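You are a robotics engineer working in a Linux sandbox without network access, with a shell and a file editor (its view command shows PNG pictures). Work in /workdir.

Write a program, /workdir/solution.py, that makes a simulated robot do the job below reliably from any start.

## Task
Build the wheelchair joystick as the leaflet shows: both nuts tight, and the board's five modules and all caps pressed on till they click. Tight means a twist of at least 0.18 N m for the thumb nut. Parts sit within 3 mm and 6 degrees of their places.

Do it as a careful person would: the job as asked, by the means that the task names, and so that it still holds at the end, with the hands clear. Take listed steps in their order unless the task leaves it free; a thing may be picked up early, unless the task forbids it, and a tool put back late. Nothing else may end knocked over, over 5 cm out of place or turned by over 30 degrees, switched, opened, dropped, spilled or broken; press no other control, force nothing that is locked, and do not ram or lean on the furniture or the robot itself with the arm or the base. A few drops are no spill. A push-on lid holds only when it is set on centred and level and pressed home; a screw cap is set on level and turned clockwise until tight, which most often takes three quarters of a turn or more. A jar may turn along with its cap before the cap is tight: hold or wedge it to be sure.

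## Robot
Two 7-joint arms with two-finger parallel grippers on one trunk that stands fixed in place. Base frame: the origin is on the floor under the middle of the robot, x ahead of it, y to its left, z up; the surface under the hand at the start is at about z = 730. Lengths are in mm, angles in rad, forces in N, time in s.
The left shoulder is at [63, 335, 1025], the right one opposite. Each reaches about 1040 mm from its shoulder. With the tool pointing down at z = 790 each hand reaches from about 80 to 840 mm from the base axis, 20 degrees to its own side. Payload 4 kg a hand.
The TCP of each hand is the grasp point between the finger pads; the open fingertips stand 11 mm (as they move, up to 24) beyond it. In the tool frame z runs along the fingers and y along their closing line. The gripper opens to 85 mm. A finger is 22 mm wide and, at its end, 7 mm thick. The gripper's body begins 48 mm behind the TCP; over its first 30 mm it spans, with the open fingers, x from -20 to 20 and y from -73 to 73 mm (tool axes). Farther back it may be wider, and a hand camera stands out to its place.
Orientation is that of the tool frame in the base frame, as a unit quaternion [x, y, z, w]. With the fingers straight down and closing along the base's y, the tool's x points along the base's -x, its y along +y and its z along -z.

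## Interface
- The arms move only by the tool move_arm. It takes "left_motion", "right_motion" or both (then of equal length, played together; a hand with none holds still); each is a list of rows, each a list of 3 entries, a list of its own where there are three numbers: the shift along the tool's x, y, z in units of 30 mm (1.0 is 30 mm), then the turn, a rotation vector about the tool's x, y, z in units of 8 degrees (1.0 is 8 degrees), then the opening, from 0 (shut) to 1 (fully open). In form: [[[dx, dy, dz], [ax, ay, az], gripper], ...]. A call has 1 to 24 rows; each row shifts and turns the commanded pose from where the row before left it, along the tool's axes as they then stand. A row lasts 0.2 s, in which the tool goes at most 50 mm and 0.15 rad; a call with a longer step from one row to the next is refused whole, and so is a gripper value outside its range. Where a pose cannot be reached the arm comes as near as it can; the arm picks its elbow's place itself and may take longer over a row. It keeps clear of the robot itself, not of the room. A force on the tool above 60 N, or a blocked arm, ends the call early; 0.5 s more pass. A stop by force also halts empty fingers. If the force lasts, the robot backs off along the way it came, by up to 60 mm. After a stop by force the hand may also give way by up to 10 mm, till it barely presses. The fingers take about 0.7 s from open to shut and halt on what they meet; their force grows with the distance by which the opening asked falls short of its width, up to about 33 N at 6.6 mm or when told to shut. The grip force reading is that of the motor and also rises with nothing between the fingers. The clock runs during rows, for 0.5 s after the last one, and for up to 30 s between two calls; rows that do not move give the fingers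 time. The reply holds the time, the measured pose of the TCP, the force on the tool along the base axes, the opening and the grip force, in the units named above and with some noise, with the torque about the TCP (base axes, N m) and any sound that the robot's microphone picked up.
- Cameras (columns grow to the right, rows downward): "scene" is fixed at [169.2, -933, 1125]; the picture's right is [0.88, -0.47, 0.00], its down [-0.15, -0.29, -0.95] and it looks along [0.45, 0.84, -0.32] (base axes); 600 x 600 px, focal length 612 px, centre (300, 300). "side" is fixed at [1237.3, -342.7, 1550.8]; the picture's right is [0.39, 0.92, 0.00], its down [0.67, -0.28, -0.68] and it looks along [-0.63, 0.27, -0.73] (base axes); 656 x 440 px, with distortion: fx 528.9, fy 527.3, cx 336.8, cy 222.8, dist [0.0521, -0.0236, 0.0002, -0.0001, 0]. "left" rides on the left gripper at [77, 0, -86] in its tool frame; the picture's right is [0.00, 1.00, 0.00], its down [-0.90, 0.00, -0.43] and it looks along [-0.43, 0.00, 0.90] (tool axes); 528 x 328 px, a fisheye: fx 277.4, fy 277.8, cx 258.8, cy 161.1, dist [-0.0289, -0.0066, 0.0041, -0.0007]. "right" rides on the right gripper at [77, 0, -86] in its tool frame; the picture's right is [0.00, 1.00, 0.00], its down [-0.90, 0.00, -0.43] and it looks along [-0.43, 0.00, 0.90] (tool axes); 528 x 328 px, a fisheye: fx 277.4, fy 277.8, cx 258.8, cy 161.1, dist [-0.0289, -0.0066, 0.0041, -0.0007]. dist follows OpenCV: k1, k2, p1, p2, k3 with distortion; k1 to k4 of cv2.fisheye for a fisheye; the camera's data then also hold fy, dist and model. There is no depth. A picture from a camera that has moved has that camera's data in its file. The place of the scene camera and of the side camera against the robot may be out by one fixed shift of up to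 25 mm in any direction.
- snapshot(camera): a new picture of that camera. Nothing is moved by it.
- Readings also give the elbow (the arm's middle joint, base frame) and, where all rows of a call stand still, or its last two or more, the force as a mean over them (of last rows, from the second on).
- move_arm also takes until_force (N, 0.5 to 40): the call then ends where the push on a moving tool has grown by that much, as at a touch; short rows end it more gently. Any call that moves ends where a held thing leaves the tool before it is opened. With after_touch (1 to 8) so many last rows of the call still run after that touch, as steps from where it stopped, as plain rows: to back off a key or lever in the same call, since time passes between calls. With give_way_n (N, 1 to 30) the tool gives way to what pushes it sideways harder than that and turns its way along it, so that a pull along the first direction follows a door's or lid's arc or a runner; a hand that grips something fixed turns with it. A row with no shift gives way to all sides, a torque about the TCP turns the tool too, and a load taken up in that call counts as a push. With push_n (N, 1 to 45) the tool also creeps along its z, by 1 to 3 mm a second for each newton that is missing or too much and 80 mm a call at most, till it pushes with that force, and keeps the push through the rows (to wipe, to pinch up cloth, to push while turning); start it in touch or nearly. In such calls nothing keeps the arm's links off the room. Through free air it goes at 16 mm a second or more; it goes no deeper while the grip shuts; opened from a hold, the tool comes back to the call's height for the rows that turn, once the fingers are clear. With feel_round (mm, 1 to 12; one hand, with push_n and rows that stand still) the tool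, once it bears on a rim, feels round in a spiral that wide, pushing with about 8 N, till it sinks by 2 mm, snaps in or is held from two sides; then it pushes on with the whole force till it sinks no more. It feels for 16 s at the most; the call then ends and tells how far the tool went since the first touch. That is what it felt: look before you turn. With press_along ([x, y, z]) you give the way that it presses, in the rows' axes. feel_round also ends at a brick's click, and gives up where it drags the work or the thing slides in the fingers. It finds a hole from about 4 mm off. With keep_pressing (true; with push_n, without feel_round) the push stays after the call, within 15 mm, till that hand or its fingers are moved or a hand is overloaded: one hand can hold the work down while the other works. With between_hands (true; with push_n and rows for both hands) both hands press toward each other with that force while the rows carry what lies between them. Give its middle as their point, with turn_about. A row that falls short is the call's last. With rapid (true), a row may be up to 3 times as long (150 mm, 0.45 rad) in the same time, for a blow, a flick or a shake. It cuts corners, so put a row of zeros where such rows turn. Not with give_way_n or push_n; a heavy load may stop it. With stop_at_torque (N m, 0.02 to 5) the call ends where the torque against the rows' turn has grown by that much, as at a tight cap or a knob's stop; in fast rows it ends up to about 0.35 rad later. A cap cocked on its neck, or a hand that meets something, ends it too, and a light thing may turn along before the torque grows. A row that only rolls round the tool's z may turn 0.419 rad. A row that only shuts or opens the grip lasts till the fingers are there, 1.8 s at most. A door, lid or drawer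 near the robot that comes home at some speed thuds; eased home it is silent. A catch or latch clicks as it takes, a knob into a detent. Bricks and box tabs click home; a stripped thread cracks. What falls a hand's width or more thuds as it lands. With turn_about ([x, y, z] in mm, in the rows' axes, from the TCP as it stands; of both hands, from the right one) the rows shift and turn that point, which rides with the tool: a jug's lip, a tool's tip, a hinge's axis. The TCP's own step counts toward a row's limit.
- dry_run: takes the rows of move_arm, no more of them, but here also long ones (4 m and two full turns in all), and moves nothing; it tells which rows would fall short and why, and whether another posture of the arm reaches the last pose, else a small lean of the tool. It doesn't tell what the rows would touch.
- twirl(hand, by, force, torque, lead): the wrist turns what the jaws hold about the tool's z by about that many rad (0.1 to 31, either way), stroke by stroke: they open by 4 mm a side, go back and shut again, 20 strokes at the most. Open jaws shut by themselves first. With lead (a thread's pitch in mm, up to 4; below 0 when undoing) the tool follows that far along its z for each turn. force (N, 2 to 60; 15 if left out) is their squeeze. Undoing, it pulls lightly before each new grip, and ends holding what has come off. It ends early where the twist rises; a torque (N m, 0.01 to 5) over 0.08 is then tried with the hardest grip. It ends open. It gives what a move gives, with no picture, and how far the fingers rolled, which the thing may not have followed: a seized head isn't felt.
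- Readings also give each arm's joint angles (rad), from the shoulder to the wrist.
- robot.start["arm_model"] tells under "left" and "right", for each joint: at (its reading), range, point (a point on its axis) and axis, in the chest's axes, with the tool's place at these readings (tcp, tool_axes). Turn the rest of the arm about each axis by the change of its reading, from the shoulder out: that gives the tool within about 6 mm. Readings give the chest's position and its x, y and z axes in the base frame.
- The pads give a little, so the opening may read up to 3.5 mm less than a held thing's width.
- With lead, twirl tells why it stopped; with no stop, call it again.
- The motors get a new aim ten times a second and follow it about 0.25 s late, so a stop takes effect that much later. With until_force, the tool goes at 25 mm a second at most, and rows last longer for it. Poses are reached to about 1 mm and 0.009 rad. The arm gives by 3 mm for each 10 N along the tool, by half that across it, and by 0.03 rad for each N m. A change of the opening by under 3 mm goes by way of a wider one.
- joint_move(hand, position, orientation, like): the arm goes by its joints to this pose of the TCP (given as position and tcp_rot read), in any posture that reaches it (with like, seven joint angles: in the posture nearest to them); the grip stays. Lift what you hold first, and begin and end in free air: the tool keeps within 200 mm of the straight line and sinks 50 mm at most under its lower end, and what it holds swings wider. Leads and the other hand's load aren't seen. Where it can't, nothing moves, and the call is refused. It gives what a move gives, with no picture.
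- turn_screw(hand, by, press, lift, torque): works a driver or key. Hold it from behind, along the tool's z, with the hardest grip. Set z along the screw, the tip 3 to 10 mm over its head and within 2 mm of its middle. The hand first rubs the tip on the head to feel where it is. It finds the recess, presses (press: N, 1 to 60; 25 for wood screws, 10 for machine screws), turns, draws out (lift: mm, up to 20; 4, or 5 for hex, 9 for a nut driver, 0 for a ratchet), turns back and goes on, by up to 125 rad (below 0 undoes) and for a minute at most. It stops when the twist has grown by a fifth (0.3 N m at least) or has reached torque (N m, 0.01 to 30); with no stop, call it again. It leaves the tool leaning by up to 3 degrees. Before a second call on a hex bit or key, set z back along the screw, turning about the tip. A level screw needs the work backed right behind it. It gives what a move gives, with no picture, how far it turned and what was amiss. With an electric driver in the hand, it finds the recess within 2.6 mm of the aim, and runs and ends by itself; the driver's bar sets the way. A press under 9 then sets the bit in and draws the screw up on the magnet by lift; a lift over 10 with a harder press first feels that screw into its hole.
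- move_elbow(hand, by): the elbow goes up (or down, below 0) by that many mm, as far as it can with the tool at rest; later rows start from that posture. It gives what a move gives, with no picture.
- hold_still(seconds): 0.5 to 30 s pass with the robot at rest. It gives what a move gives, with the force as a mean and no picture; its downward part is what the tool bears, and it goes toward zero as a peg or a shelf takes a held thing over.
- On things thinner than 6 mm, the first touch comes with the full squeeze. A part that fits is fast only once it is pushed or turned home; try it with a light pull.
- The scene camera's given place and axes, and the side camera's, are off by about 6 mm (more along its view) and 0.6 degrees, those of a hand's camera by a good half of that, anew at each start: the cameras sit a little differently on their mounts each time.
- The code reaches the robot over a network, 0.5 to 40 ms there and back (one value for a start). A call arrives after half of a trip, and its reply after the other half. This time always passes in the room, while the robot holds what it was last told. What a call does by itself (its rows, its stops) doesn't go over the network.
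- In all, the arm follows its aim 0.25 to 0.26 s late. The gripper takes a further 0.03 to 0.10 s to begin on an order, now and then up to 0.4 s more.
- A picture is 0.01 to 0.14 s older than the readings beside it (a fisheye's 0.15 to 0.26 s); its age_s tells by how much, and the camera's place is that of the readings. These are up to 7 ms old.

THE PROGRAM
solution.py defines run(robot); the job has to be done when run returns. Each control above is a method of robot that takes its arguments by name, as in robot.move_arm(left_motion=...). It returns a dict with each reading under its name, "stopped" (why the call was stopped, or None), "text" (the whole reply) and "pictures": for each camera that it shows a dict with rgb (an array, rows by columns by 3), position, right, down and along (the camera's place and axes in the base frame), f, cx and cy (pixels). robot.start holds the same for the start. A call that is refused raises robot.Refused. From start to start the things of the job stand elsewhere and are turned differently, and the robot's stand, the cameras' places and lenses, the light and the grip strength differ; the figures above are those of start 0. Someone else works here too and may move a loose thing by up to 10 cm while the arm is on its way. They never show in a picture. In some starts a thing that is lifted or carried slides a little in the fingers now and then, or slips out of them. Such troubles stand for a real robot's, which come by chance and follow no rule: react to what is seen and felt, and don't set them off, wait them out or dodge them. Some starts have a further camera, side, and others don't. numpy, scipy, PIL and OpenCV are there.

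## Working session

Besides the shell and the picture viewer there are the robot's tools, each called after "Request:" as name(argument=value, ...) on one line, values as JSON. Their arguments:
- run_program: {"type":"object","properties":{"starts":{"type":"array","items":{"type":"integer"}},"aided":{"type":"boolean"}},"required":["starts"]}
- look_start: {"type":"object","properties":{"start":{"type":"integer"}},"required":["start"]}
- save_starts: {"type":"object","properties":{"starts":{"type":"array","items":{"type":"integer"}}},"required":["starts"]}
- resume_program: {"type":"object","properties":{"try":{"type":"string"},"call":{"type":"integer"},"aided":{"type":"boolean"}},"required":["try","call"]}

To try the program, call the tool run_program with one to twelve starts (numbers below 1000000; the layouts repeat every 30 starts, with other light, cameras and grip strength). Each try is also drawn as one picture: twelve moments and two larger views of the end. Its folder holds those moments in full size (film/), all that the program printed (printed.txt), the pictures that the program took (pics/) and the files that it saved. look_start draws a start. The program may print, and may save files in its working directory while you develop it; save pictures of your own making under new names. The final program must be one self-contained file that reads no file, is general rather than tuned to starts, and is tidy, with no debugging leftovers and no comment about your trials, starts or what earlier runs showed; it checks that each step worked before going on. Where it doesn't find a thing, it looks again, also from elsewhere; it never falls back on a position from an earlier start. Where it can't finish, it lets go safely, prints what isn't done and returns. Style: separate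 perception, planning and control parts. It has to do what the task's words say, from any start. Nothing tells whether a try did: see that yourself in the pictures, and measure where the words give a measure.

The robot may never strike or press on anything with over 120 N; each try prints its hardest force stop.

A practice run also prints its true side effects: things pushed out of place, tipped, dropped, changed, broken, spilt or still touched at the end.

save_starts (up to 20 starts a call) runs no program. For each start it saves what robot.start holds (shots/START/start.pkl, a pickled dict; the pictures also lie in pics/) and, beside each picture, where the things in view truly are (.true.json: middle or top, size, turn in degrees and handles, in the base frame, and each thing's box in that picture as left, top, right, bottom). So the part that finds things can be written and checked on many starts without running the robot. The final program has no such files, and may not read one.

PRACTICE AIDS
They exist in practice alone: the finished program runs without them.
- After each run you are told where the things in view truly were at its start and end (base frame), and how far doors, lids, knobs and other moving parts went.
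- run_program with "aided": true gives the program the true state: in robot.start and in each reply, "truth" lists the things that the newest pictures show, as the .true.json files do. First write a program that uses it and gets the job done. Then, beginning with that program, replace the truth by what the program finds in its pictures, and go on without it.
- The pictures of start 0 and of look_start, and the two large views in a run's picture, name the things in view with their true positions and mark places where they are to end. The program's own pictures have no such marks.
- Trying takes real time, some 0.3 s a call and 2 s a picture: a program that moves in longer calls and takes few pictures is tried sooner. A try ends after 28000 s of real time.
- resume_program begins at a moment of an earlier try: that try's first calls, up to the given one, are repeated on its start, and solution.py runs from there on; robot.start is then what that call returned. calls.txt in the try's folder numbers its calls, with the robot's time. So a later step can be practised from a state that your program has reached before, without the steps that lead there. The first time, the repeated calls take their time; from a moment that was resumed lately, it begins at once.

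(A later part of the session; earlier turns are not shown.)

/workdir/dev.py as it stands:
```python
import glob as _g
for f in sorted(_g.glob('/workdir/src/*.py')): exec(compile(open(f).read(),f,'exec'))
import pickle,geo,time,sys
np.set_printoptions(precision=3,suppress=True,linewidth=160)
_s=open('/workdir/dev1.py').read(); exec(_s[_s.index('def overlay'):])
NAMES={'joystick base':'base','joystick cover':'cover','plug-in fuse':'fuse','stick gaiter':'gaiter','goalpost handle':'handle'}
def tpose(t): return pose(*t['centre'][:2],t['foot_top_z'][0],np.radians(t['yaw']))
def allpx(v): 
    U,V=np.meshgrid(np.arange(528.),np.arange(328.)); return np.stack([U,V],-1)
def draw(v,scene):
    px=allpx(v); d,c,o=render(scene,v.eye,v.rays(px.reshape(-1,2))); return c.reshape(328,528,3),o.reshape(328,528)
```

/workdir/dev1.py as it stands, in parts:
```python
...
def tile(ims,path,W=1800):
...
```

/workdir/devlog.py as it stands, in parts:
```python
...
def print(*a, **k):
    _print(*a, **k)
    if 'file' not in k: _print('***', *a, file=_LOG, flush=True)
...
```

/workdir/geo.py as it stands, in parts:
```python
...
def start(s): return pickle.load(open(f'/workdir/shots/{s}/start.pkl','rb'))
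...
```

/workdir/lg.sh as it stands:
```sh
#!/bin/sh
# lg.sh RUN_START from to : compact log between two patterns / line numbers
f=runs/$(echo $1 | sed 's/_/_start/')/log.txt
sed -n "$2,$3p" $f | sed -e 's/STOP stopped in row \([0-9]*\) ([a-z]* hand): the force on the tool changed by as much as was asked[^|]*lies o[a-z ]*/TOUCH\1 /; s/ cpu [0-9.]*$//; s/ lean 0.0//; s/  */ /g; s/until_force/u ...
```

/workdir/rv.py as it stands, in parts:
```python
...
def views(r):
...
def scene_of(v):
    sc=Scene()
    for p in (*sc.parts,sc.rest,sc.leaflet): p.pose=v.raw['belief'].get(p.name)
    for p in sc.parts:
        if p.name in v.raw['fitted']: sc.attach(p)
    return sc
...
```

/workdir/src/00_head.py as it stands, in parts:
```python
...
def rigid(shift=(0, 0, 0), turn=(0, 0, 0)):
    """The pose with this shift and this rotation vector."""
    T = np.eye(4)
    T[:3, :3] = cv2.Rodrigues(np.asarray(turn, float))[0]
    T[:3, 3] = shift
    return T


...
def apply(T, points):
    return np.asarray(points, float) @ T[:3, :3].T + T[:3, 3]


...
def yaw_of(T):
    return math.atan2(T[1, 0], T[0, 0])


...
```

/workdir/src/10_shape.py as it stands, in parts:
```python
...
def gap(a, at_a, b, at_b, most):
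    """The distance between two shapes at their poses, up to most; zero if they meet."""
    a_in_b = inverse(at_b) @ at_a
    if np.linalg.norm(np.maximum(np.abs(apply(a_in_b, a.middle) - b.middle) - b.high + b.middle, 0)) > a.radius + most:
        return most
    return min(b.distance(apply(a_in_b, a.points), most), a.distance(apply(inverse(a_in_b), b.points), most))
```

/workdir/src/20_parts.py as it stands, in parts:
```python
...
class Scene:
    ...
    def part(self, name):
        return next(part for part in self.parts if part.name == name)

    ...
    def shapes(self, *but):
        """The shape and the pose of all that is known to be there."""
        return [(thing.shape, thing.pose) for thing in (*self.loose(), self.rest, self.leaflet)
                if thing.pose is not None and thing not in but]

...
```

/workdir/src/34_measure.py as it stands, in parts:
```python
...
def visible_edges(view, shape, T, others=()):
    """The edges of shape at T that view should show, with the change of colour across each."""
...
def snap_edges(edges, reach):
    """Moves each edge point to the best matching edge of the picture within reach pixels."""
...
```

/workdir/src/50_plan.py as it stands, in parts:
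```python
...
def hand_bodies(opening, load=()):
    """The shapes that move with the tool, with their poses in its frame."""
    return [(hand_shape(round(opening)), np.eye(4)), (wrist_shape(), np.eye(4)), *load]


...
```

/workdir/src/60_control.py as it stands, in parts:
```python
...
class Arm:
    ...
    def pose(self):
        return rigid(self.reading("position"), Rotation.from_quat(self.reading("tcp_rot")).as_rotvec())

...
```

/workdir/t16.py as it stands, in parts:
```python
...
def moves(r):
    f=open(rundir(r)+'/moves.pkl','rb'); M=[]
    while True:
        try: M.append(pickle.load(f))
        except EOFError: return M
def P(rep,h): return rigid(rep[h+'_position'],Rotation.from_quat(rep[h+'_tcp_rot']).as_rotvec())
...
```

```bash
cd /workdir && export OMP_NUM_THREADS=1; cat > t22.py <<'P'
exec(open('rv.py').read())
for r,i in (('015_7',30),('015_8',22),('015_10',22)):
    v=views(r)[i]; sc=scene_of(v); T=sc.base.pose; print(r,np.degrees(yaw_of(T)))
    e=visible_edges(v,sc.base.shape,T,sc.shapes(sc.base)+v.carried); s=snap_edges(e,3); off=((s.pixels-e.pixels)*e.normals).sum(1)*np.sign(e.normals[:,0])
    m=(abs(abs(e.points[:,1])-29.8)<0.01)&(e.points[:,2]==10)
    print(' edge x',e.points[m,0][::4].round(0),'\n  off',off[m][::4].round(1),'\n  w',s.weights[m][::4].round(1))
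    for name,m in (('stick',(e.points[:,2]>60)&(abs(e.points[:,0]+55)<6)),('stud',(abs(abs(e.points[:,0])-102)<7)&(abs(e.points[:,1])<7)),('brass',(abs(abs(e.points[:,1])-16.4)<4.4)&((abs(e.points[:,0]+23)<4.4)|(abs(e.points[:,0]-85)<4.4))),('rest',(abs(e.points[:,0]+55)<22)&(e.points[:,2]<46)&(abs(e.points[:,1])<25))):
        m=m&(abs(e.normals[:,0])>0.8)
        if m.any(): print('  ',name,m.sum(),np.median(off[m]).round(2),np.std(off[m]).round(2))
P
python3 t22.py
```

```text
015_7 -70.28297357163656
 edge x [  86.   70.   54.   38.   22.    6.  -10.  -26.  -58.  -74.  -90. -106.] 
  off [-1.2 -1.2 -0.9 -1.2 -0.9 -1.  -0.9 -0.8 -2.3 -0.6 -0.6 -0.8] 
  w [1. 1. 1. 1. 1. 1. 1. 1. 1. 1. 1. 1.]
   stick 18 1.06 1.58
   stud 18 0.72 0.91
   brass 10 -0.05 0.35
   rest 63 1.39 0.83
015_8 -89.41018547994331
 edge x [114.  98.  82.  66.  50.  34.  18.   2. -14. -30. -46. -62. -78.] 
  off [1.5 1.4 1.3 1.2 1.3 1.3 1.3 1.2 1.1 1.  0.8 0.1 1.6] 
  w [1.  1.  1.  1.  1.  1.  1.  1.  1.  1.  1.  0.4 1. ]
   stud 26 -1.19 1.08
   brass 18 -0.27 0.47
   rest 43 0.69 1.1
015_10 95.07871540555556
 edge x [-106.  -90.  -74.  -58.  -30.  -14.    2.   18.   34.   50.   66.] 
  off [0.6 0.6 0.2 0.8 0.7 0.9 0.8 0.8 0.8 0.6 0.8] 
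  w [1.  1.  0.4 1.  1.  1.  1.  1.  1.  1.  1. ]
   stick 16 -1.01 1.12
   stud 4 -0.67 0.69
   brass 16 -0.28 1.11
   rest 45 -0.64 1.06
```

```bash
cd /workdir && ./lg.sh 015_4 '/Fitted red/' '/Fitted handle cap/' 150 | sed 's/_build.//; s/.s line.*//; s/STOP stopped in row 2 (.* hand)://' | grep -v "travel\|review\|PIC\|settle\|plan_\|pick.advance\|pick.move\|withdraw"
```

```text
*** Fitted red cap
 > locate gaiter [762.1 -279.5 730.0] yaw -0.0 moved [-1.8 3.5] TRUE stick gaiter [762 -279] z730 yaw -91 tilt 0
 > still_there gaiter True score 0.97 off [0.3 0.1]
#310 t569 r pick.set_opening r2 p[762.4 -280.0 758.5] e[0.3 -0.5 0.8] y2.36 w34.3 F[0.2 -0.1 0.3] Tz-0.02 
*** Setback: the fingers did not shut on the gaiter.
#311 t570 r recover.set_opening r1 p[762.3 -280.0 758.4] e[0.2 -0.5 0.7] y2.36 w42.4 F[0.0 -0.2 0.1] Tz0.01 
 > locate gaiter [761.9 -279.8 730.0] yaw -0.0 moved [-0.2 -0.3] TRUE stick gaiter [762 -280] z730 yaw -91 tilt 0
 > still_there gaiter True score 0.98 off [-0.0 0.2]
#320 t585 r pick.set_opening r2 p[761.5 -279.2 756.2] e[-0.4 0.6 -1.5] y-1.82 w35.1 F[0.3 0.0 0.0] Tz-0.01 
 > locate base [581.7 -76.3 730.0] yaw 59.0 moved [0.3 -0.3] TRUE joystick base [582 -76] z730 yaw 60 tilt 0
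 > measure_seat gaiter off [0.09 -0.05 -0.00] [553.5 -123.4 777.6] yaw 59.0 lean 0.1
#327 t601 r lower.advance r24 uf=2.5 p[554.4 -124.0 813.5] e[0.9 -1.2 5.5] y-1.59 w35.1 F[-0.1 -0.2 0.3] Tz-0.04 
#328 t602 r lower.advance r2 uf=2.5 p[553.9 -123.1 809.6] e[0.4 -0.3 1.6] y-1.58 w35.1 F[0.3 0.5 0.3] Tz0.04 
#329 t604 r lower.advance r9 uf=2 p[554.2 -122.7 804.3] e[0.7 0.1 5.3] y-1.59 w35.1 F[-0.7 -0.1 -0.4] Tz0.05 TOUCH6 
#330 t605 r fit.let_go.set_opening r2 p[554.2 -122.6 804.3] e[0.7 0.2 5.3] y-1.59 w49.5 F[-0.2 0.1 -0.0] Tz0.00 
 > locate base [582.2 -75.8 730.0] yaw 59.2 moved [0.5 0.6] TRUE joystick base [582 -76] z730 yaw 60 tilt 0
 > measure_fitted gaiter [0.1 -0.2 0.0] yaw 0.0
*** Fitted gaiter
 > locate gaiter ring [703.6 -359.5 730.0] yaw -0.0 moved [-1.2 5.4] TRUE gaiter ring [704 -360] z730 yaw 61 tilt 0
 > still_there gaiter ring True score 0.55 off [0.5 -0.3]
#340 t620 r pick.set_opening r2 p[703.1 -359.9 752.4] e[-0.5 -0.4 0.1] y-3.14 w53.8 F[-0.1 0.1 0.1] Tz0.02 
 > locate base [582.0 -75.7 730.0] yaw 59.4 moved [-0.2 0.1] TRUE joystick base [582 -76] z730 yaw 60 tilt 0
 > measure_seat gaiter ring off [-0.24 -0.35 -0.00] [554.1 -123.4 780.7] yaw 59.4 lean 0.6
#347 t637 r lower.advance r24 uf=2.5 p[553.7 -122.9 807.3] e[-0.1 0.8 0.4] y-2.63 w53.8 F[-0.6 -0.3 0.1] Tz-0.03 
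#348 t638 r lower.advance r8 uf=2 p[553.6 -123.6 803.3] e[-0.1 0.0 5.4] y-2.62 w53.8 F[-1.0 0.3 1.0] Tz-0.03 TOUCH5 
#349 t640 r fit.let_go.set_opening r2 p[553.6 -123.6 803.2] e[-0.1 0.0 5.3] y-2.62 w67.6 F[-0.2 0.0 -0.0] Tz-0.01 
 > locate base [582.0 -76.1 730.0] yaw 59.4 moved [0.1 -0.4] TRUE joystick base [582 -76] z730 yaw 60 tilt 0
 > measure_fitted gaiter ring [-0.1 0.0 -0.0] yaw -0.0
*** Fitted gaiter ring
 > locate handle [874.9 -296.3 730.0] yaw 119.7 moved [-3.1 4.2] TRUE goalpost handle [875 -296] z730 yaw 120 tilt 0
 > still_there handle True score 0.93 off [-0.1 -0.1]
#359 t654 r pick.set_opening r2 p[869.0 -301.0 758.5] e[0.4 -1.1 0.1] y-2.63 w26.4 F[0.3 -0.2 -0.0] Tz0.00 
#362 t662 r set_down.advance r9 uf=3 p[625.3 -166.8 758.5] e[-1.0 -0.5 8.1] y-2.10 w26.4 F[0.2 0.3 1.0] Tz0.00 TOUCH8 
#363 t663 r set_down.let_go.set_opening r2 p[625.3 -166.8 758.5] e[-1.0 -0.5 8.1] y-2.10 w34.9 F[0.0 -0.1 -0.0] Tz-0.03 
 > locate handle [629.6 -159.4 730.0] yaw -29.8 moved [0.5 1.1] TRUE goalpost handle [629 -160] z730 yaw 150 tilt 0
 > still_there handle True score 0.96 off [-0.9 -1.9]
#372 t680 r pick.set_opening r2 p[630.2 -159.9 756.8] e[0.6 -0.5 0.6] y1.05 w26.0 F[-0.0 -0.1 -0.1] Tz0.00 
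 > locate base [582.5 -75.9 730.0] yaw 59.2 moved [0.4 0.2] TRUE joystick base [582 -76] z730 yaw 60 tilt 0
 > measure_seat handle off [0.07 -0.20 -0.00] [554.5 -123.2 810.6] yaw 59.2 lean 0.2
#379 t694 r lower.advance r12 uf=2.5 p[555.4 -123.6 841.9] e[0.8 -0.3 0.6] y2.60 w26.0 F[-0.8 -0.5 -0.7] Tz0.00 
#380 t696 r lower.advance r9 uf=2 p[555.1 -123.2 838.2] e[0.5 0.1 5.9] y2.60 w26.0 F[-0.4 0.2 -0.5] Tz0.00 TOUCH5 
#381 t697 r fit.let_go.set_opening r2 p[555.1 -123.2 838.2] e[0.5 0.1 5.9] y2.60 w40.2 F[-0.2 0.1 -0.1] Tz-0.03 
 > locate base [582.2 -75.6 730.0] yaw 59.2 moved [-0.2 0.4] TRUE joystick base [582 -76] z730 yaw 60 tilt 0
 > measure_fitted handle [0.1 -1.6 0.0] yaw -0.6
*** Fitted handle
 > locate handle cap [753.4 8.5 730.0] yaw 0.0 moved [-0.3 0.7] TRUE handle cap [753 8] z730 yaw -14 tilt 0
 > still_there handle cap True score 0.95 off [0.0 -0.3]
#392 t718 l pick.set_opening r2 p[750.7 10.4 760.5] e[0.5 0.1 -0.1] y2.62 w19.8 F[-0.1 0.2 0.2] Tz0.02 
#395 t724 l set_down.advance r8 uf=3 p[648.1 -97.5 760.7] e[1.3 0.6 8.1] y2.62 w19.8 F[-0.3 0.0 0.3] Tz-0.01 TOUCH8 
#396 t725 l set_down.let_go.set_opening r2 p[648.1 -97.5 760.7] e[1.3 0.6 8.1] y2.62 w34.1 F[0.2 0.0 0.2] Tz0.00 
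 > locate handle cap [650.9 -99.3 730.0] yaw 149.8 moved [-0.0 -0.0] TRUE handle cap [651 -99] z730 yaw -14 tilt 0
 > still_there handle cap True score 0.87 off [0.3 0.5]
#406 t744 r pick.set_opening r2 p[649.7 -99.5 758.2] e[-1.2 -0.2 -0.3] y2.61 w20.1 F[-0.0 0.0 0.0] Tz-0.02 
 > locate base [581.8 -76.1 730.0] yaw 59.3 moved [-0.4 -0.6] TRUE joystick base [582 -76] z730 yaw 60 tilt 0
 > measure_seat handle cap off [0.82 0.07 -0.00] [554.1 -122.7 823.3] yaw 59.3 lean 0.6
#412 t755 r lower.advance r6 uf=2.5 p[551.9 -122.1 853.0] e[-1.2 -0.0 -2.5] y2.61 w20.1 F[0.2 0.7 0.0] Tz0.02 TOUCH6 
#413 t757 r lower.push.advance r10 uf=12 p[552.7 -122.3 851.5] e[0.8 -0.2 10.2] y2.61 w20.1 F[0.3 -0.4 0.7] Tz-0.01 TOUCH9 
#414 t758 r fit.let_go.set_opening r2 p[552.3 -122.3 851.1] e[0.4 -0.2 9.8] y2.61 w33.8 F[-0.0 -0.3 0.3] Tz0.00 
 > locate base [582.3 -76.3 730.0] yaw 59.1 moved [0.5 -0.2] TRUE joystick base [582 -76] z730 yaw 60 tilt 0
 > measure_fitted handle cap [-0.0 0.2 -0.0] yaw 0.0
*** Fitted handle cap
```

```bash
cd /workdir && export OMP_NUM_THREADS=1; grep "PIC" runs/015_start4/log.txt | tail -13 | cut -c1-60; python3 - <<'P'
exec(open('rv.py').read())
V=views('015_4')
for v in V[-13:]:
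    print(v.i,[(t['centre'],t['yaw'],t['tilt']) for t in v.truth if t['name']=='goalpost handle'])
P
python3 rv.py 015_4:48,54,55,56,58,60
```

```text
#375 t685 PIC 48 right _build.fit.seat.aim.look
#383 t699 PIC 49 right _build.fit.look
#387 t710 PIC 50 left _build.pick.look
#391 t716 PIC 51 left _build.pick.look
#401 t737 PIC 52 right _build.pick.look
#405 t742 PIC 53 right _build.pick.look
#409 t749 PIC 54 right _build.fit.seat.aim.look
#416 t760 PIC 55 right _build.fit.look
#419 t765 PIC 56 right _build.look
#421 t768 PIC 57 right _build.look
#423 t771 PIC 58 right _build.look
#425 t775 PIC 59 right _build.look
#427 t778 PIC 60 right _build.look
48 [([523.0, -179.0, 854.0], -121.0, 0)]
49 [([556.0, -123.0, 829.0], -121.0, 1)]
50 [([556.0, -123.0, 829.0], -121.0, 1)]
51 [([556.0, -123.0, 829.0], -121.0, 1)]
52 [([556.0, -124.0, 829.0], -142.0, 2)]
53 [([556.0, -124.0, 829.0], -142.0, 2)]
54 [([556.0, -124.0, 829.0], -142.0, 2)]
55 [([555.0, -123.0, 829.0], -142.0, 2)]
56 [([555.0, -123.0, 829.0], -142.0, 2)]
57 [([555.0, -123.0, 829.0], -142.0, 2)]
58 [([555.0, -123.0, 829.0], -142.0, 2)]
59 [([555.0, -123.0, 829.0], -142.0, 2)]
60 [([555.0, -123.0, 829.0], -142.0, 2)]
```

View /workdir/tmp/a.png

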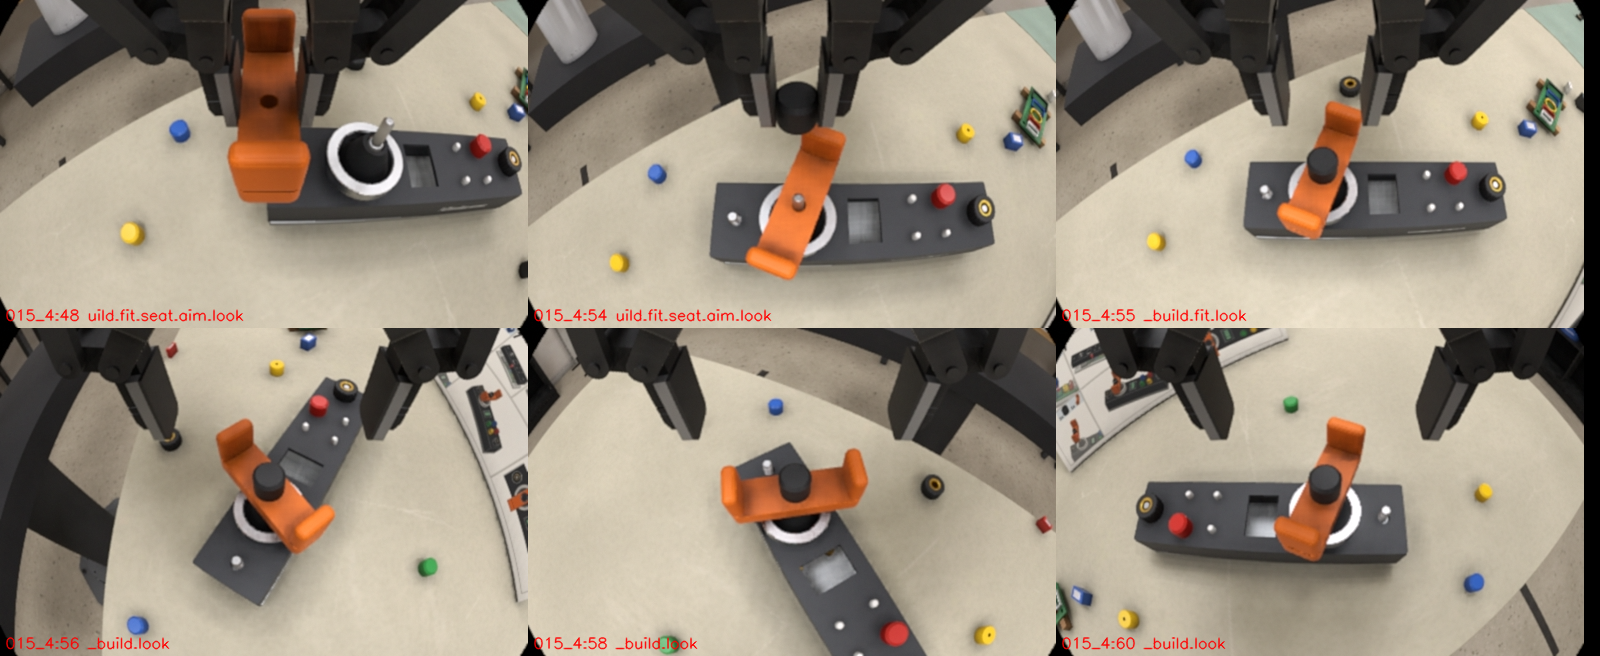

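```bash
cd /workdir && export OMP_NUM_THREADS=1; ./lg.sh 015_4 '/^#391 /' '/^#401 /' 150 | sed 's/_build.//; s/.s line.*//'; cat > t23.py <<'P'
exec(open('t16.py').read())
V=views('015_4'); sc=scene_of(V[51]); H=sc.part('handle'); HT=sc.base.pose@H.seat; prev={}
for m in moves('015_4'):
    h=m['hand']; T=P(m['rep'],h)
    if 716<m['rep']['t']<738:
        C=prev[h]; out=[]
        for d,a,g in m['kw'][h+'_motion']:
            C=C@rigid(np.array(d)*30,np.radians(np.array(a)*8)); out.append([round(gap(H.shape,HT,b,C@l,60)) for b,l in hand_bodies(g*85)])
        print(h,m['where'][-22:],out)
    prev[h]=T
P
python3 t23.py
```

```text
#391 t716 PIC 51 left pick.look
 > still_there handle cap True score 0.95 off [0.0 -0.3]
#392 t718 l pick.set_opening r2 p[750.7 10.4 760.5] e[0.5 0.1 -0.1] y2.62 w19.8 F[-0.1 0.2 0.2] Tz0.02 
#393 t719 l pick.move r2 p[750.0 10.9 782.5] e[-0.7 0.5 0.0] y2.62 w19.8 F[0.6 0.1 -0.1] Tz0.01 
#394 t722 l set_down.travel.move r13 p[646.5 -99.9 770.3] e[-0.3 -1.8 -2.3] y2.61 w19.8 F[0.2 -0.1 -0.7] Tz-0.02 
#395 t724 l set_down.advance r8 uf=3 p[648.1 -97.5 760.7] e[1.3 0.6 8.1] y2.62 w19.8 F[-0.3 0.0 0.3] Tz-0.01 TOUCH8 
#396 t725 l set_down.let_go.set_opening r2 p[648.1 -97.5 760.7] e[1.3 0.6 8.1] y2.62 w34.1 F[0.2 0.0 0.2] Tz0.00 
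#397 t727 l set_down.withdraw.move r7 p[628.7 -85.4 834.7] e[-1.6 1.5 -1.2] y2.62 w34.1 F[-0.2 0.2 0.3] Tz0.00 
 > plan_transfer handle cap right cost 0.0 open 34.0 
#398 t732 l pick.use.park.travel.move r18 p[396.3 517.6 978.5] e[-3.7 -2.4 -1.5] y2.21 w34.1 F[-0.2 0.0 -0.7] Tz0.06 
#399 t733 r pick.travel.move r1 p[398.0 -520.5 980.5] e[-0.1 -0.1 0.1] y-2.20 w40.2 F[-0.1 0.0 0.1] Tz0.00 
#400 t737 r pick.travel.move r17 p[651.0 -98.5 820.8] e[0.0 0.8 2.3] y2.62 w34.0 F[0.3 -0.0 -1.0] Tz0.03 
#401 t737 PIC 52 right pick.look
left build.pick.set_opening [[60, 60], [60, 60]]
left _build.pick.move [[60, 60], [60, 60]]
left d.set_down.travel.move [[60, 60], [60, 60], [60, 60], [60, 60], [60, 60], [53, 60], [50, 60], [25, 60], [22, 44], [15, 24], [15, 11], [15, 11], [15, 11]]
left build.set_down.advance [[13, 10], [14, 10], [14, 10], [14, 10], [14, 11], [15, 11], [15, 11], [15, 11]]
left own.let_go.set_opening [[8, 13], [8, 13]]
left set_down.withdraw.move [[8, 15], [8, 29], [8, 47], [9, 60], [9, 60], [9, 60], [9, 60]]
left k.use.park.travel.move [[25, 60], [48, 60], [60, 60], [60, 60], [60, 60], [60, 60], [60, 60], [60, 60], [60, 60], [60, 60], [60, 60], [60, 60], [60, 60], [60, 60], [60, 60], [60, 60], [60, 60], [60, 60]]
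right build.pick.travel.move [[60, 60]]
right build.pick.travel.move [[60, 60], [60, 60], [60, 60], [60, 60], [60, 60], [60, 60], [60, 60], [60, 60], [50, 60], [19, 60], [17, 60], [23, 60], [28, 60], [17, 54], [17, 54], [17, 54], [17, 54]]
```

```bash
cd /workdir && export OMP_NUM_THREADS=1; cat > t24.py <<'P'
exec(open('t16.py').read())
V=views('015_4'); v=V[0]
# the other hand seen by a hand camera
import geo
st=geo.start(0); ims=[]
for cam in ('scene','side'):
    p=st['pictures'][cam]; R=np.column_stack([p['right'],p['down'],p['along']]); S=3
    im=cv2.resize(p['rgb'][...,::-1].copy(),None,fx=S,fy=S,interpolation=cv2.INTER_CUBIC)
    T=rigid(st['right_position'],Rotation.from_quat(st['right_tcp_rot']).as_rotvec()); Q=[]
    for b,l in hand_bodies(85):
        q=(apply(T,b.points)-p['position'])@R; q=q[:,:2]/q[:,2:]*p['f']+[p['cx'],p['cy']]; Q.append(q)
    Q=(np.vstack(Q)+0.5)*S; lo=np.maximum(Q.min(0)-40,0).astype(int); hi=(Q.max(0)+40).astype(int)
    im=(255*(im/255.)**0.55).astype(np.uint8); im2=im.copy()
    for x,y in Q: cv2.circle(im2,(int(x),int(y)),1,(0,0,255),-1)
    ims+=[i[max(lo[1],hi[1]-750):hi[1],lo[0]:hi[0]] for i in (im,im2)]
tile(ims,'tmp/a.png',1900)
P
python3 t24.py
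```

```text
(no output)
```

View /workdir/tmp/a.png

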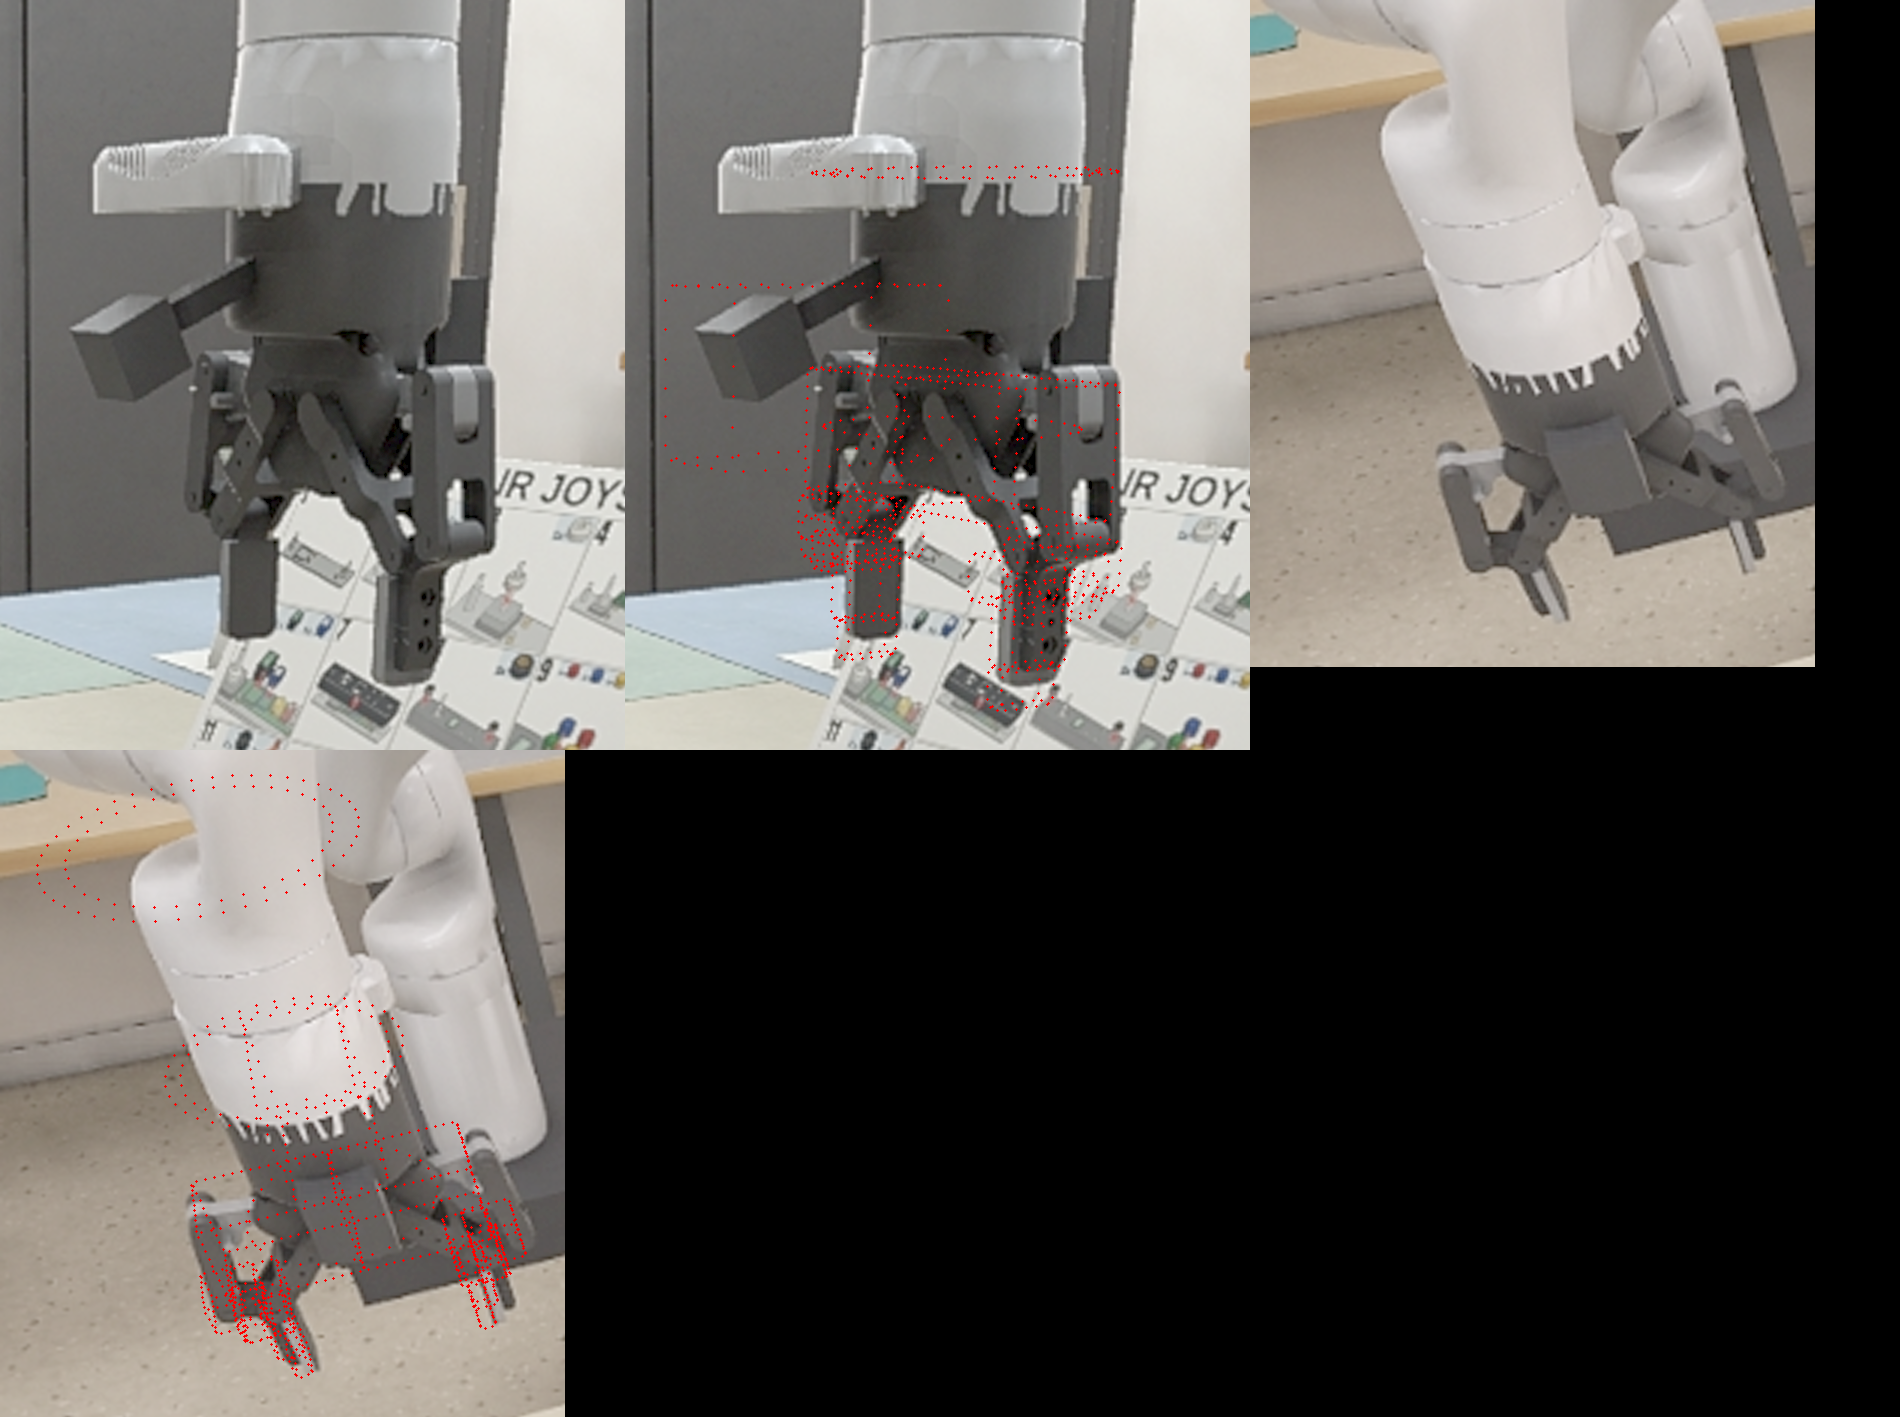

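```bash
cd /workdir && ./lg.sh 015_7 '/Fitted gaiter$/' '/Fitted gaiter ring/' 170 | sed 's/_build.//; s/.s line.*//; s/STOP stopped in row 2 (.* hand)://' | grep -v "travel\|review\|PIC\|settle\|plan_\|pick.advance\|pick.move\|withdraw\|locate base"; grep -h "measure_fitted" runs/015*/log.txt | sed 's/  */ /g; s/> measure_fitted//; s/lean.*//' | sort | tr '\n' ';'; grep -h -A1 "still_there gaiter T" runs/015*/log.txt | grep -o " e\[.*w[0-9.]*"
```

```text
*** Fitted gaiter
 > locate gaiter ring [688.3 -307.1 730.0] yaw -0.0 moved [-0.7 -1.2] TRUE gaiter ring [688 -307] z730 yaw 141 tilt 0
 > still_there gaiter ring True score 0.55 off [0.1 -0.2]
#438 t829 r pick.set_opening r2 p[688.0 -306.5 753.0] e[-0.3 0.6 0.7] y-2.88 w53.2 F[-0.0 0.1 0.1] Tz-0.01 
 > measure_seat gaiter ring off [-0.77 0.14 -0.01] [581.1 -63.1 780.7] yaw -72.1 lean 1.1
#444 t844 r lower.advance r24 uf=2.5 p[581.4 -63.1 808.4] e[0.5 0.1 0.8] y-2.31 w52.7 F[0.7 -0.2 0.3] Tz-0.02 TOUCH24 
#445 t846 r lower.push.advance r10 uf=5 p[581.4 -63.2 808.4] e[0.0 -0.1 10.8] y-2.31 w52.7 F[0.3 -0.6 0.8] Tz-0.02 TOUCH3 
#446 t863 r lower.feel_in r2 push_n=8 feel_round=5 p[577.3 -68.4 808.5] e[-4.1 -5.3 10.9] y-2.29 w52.7 F[-0.2 -0.1 7.5] Tz0.08 
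 > measure_seat gaiter ring off [-0.09 -0.61 -0.00] [580.7 -64.1 780.7] yaw -72.1 lean 0.8
#453 t878 r lower.advance r24 uf=2.5 p[578.5 -63.0 812.9] e[-2.0 1.2 5.3] y-2.31 w52.7 F[-0.2 0.1 0.4] Tz-0.02 TOUCH23 
#454 t879 r lower.push.advance r13 uf=5 p[578.3 -63.1 812.9] y-2.31 w52.7 F[-0.6 0.6 1.4] Tz0.02 TOUCH5 
#455 t896 r lower.feel_in r2 push_n=8 feel_round=5 p[575.1 -64.2 807.8] e[-3.4 -1.2 10.2] y-2.29 w52.7 F[0.7 -0.3 7.4] Tz0.08 
*** Setback: the gaiter ring did not go onto its seat.
#459 t907 r recover.set_down.advance r8 uf=3 p[490.1 -80.1 757.3] e[0.2 0.1 12.4] y-2.29 w52.7 F[-0.7 -0.2 0.6] Tz-0.01 TOUCH5 
#460 t908 r recover.set_down.let_go.set_opening r2 p[490.1 -80.1 757.3] e[0.2 0.1 12.4] y-2.29 w67.0 F[-0.0 -0.1 0.1] Tz0.00 
 > locate gaiter ring [490.5 -79.7 730.0] yaw -131.2 moved [0.2 0.2] TRUE gaiter ring [490 -80] z730 yaw 173 tilt 0
 > still_there gaiter ring True score 0.49 off [0.1 0.1]
#469 t922 r pick.set_opening r2 p[490.0 -80.8 753.0] e[-0.5 -1.1 0.7] y-2.29 w52.7 F[-0.1 -0.2 0.1] Tz0.00 
 > measure_seat gaiter ring off [-0.47 -0.12 -0.00] [580.7 -63.9 780.7] yaw -72.1 lean 0.6
#476 t937 r lower.advance r24 uf=2.5 p[580.4 -63.7 807.3] e[0.5 1.1 -0.3] y-2.31 w52.7 F[0.2 0.1 -0.8] Tz0.03 
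#477 t939 r lower.advance r8 uf=2 p[580.8 -64.8 803.9] e[0.9 -0.0 5.3] y-2.31 w52.7 F[-0.1 -0.4 0.0] Tz0.01 TOUCH5 
#478 t940 r fit.let_go.set_opening r2 p[580.6 -63.8 803.8] e[0.7 1.0 5.2] y-2.31 w67.3 F[0.1 -0.1 0.0] Tz-0.02 
 > measure_fitted gaiter ring [-0.0 -0.0 -0.0] yaw 0.0
*** Fitted gaiter ring
  centring cone [-0.6 -0.3 0.0] yaw 0.0 ;  centring cone [0.1 0.9 0.0] yaw 0.0 ;  centring cone [0.3 -1.1 0.0] yaw 0.0 ;  centring cone [0.4 -0.1 0.0] yaw 0.0 ;  cover [-0.1 0.2 0.0] yaw -0.2 ;  cover [-0.6 0.0 -0.0] yaw -0.1 ;  cover [0.0 0.0 0.0] yaw -0.1 ;  first thumb nut [-0.1 0.1 -0.0] yaw 0.0 ;  first thumb nut [0.3 0.6 -0.0] yaw 0.0 ;  first thumb nut [0.8 0.0 0.0] yaw 0.0 ;  gaiter [-0.1 0.4 -0.0] yaw 0.0 ;  gaiter [-1.8 -0.7 -0.0] yaw 0.0 ;  gaiter [0.1 -0.2 0.0] yaw 0.0 ;  gaiter ring [-0.0 -0.0 -0.0] yaw 0.0 ;  gaiter ring [-0.1 0.0 -0.0] yaw -0.0 ;  gaiter ring [0.1 -0.6 0.0] yaw 0.0 ;  handle [-0.4 -0.4 0.0] yaw -0.1 ;  handle [-0.5 0.2 -0.0] yaw -0.3 ;  handle [0.1 -1.6 0.0] yaw -0.6 ;  handle cap [-0.0 0.2 -0.0] yaw 0.0 ;  handle cap [-0.2 -0.8 0.0] yaw -0.0 ;  handle cap [0.0 0.2 0.0] yaw 0.0 ;  red cap [-0.0 -0.3 0.0] yaw 0.0 ;  red cap [-0.1 -0.0 -0.0] yaw 0.0 ;  red cap [0.8 -0.4 0.0] yaw 0.0 ;  stick unit [-0.1 0.1 0.0] yaw 0.4 ;  stick unit [0.3 0.4 0.0] yaw 0.5 ;  stick unit [0.4 -0.0 -0.0] yaw 0.4 ;  stick unit [0.4 -0.0 0.0] yaw 0.3 ; e[0.3 -0.5 0.8] y2.36 w34.3
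 e[-0.4 0.6 -1.5] y-1.82 w35.1
 e[0.3 0.5 0.7] y2.36 w35.2
 e[0.3 0.0 -0.1] y-0.53 w35.4
```

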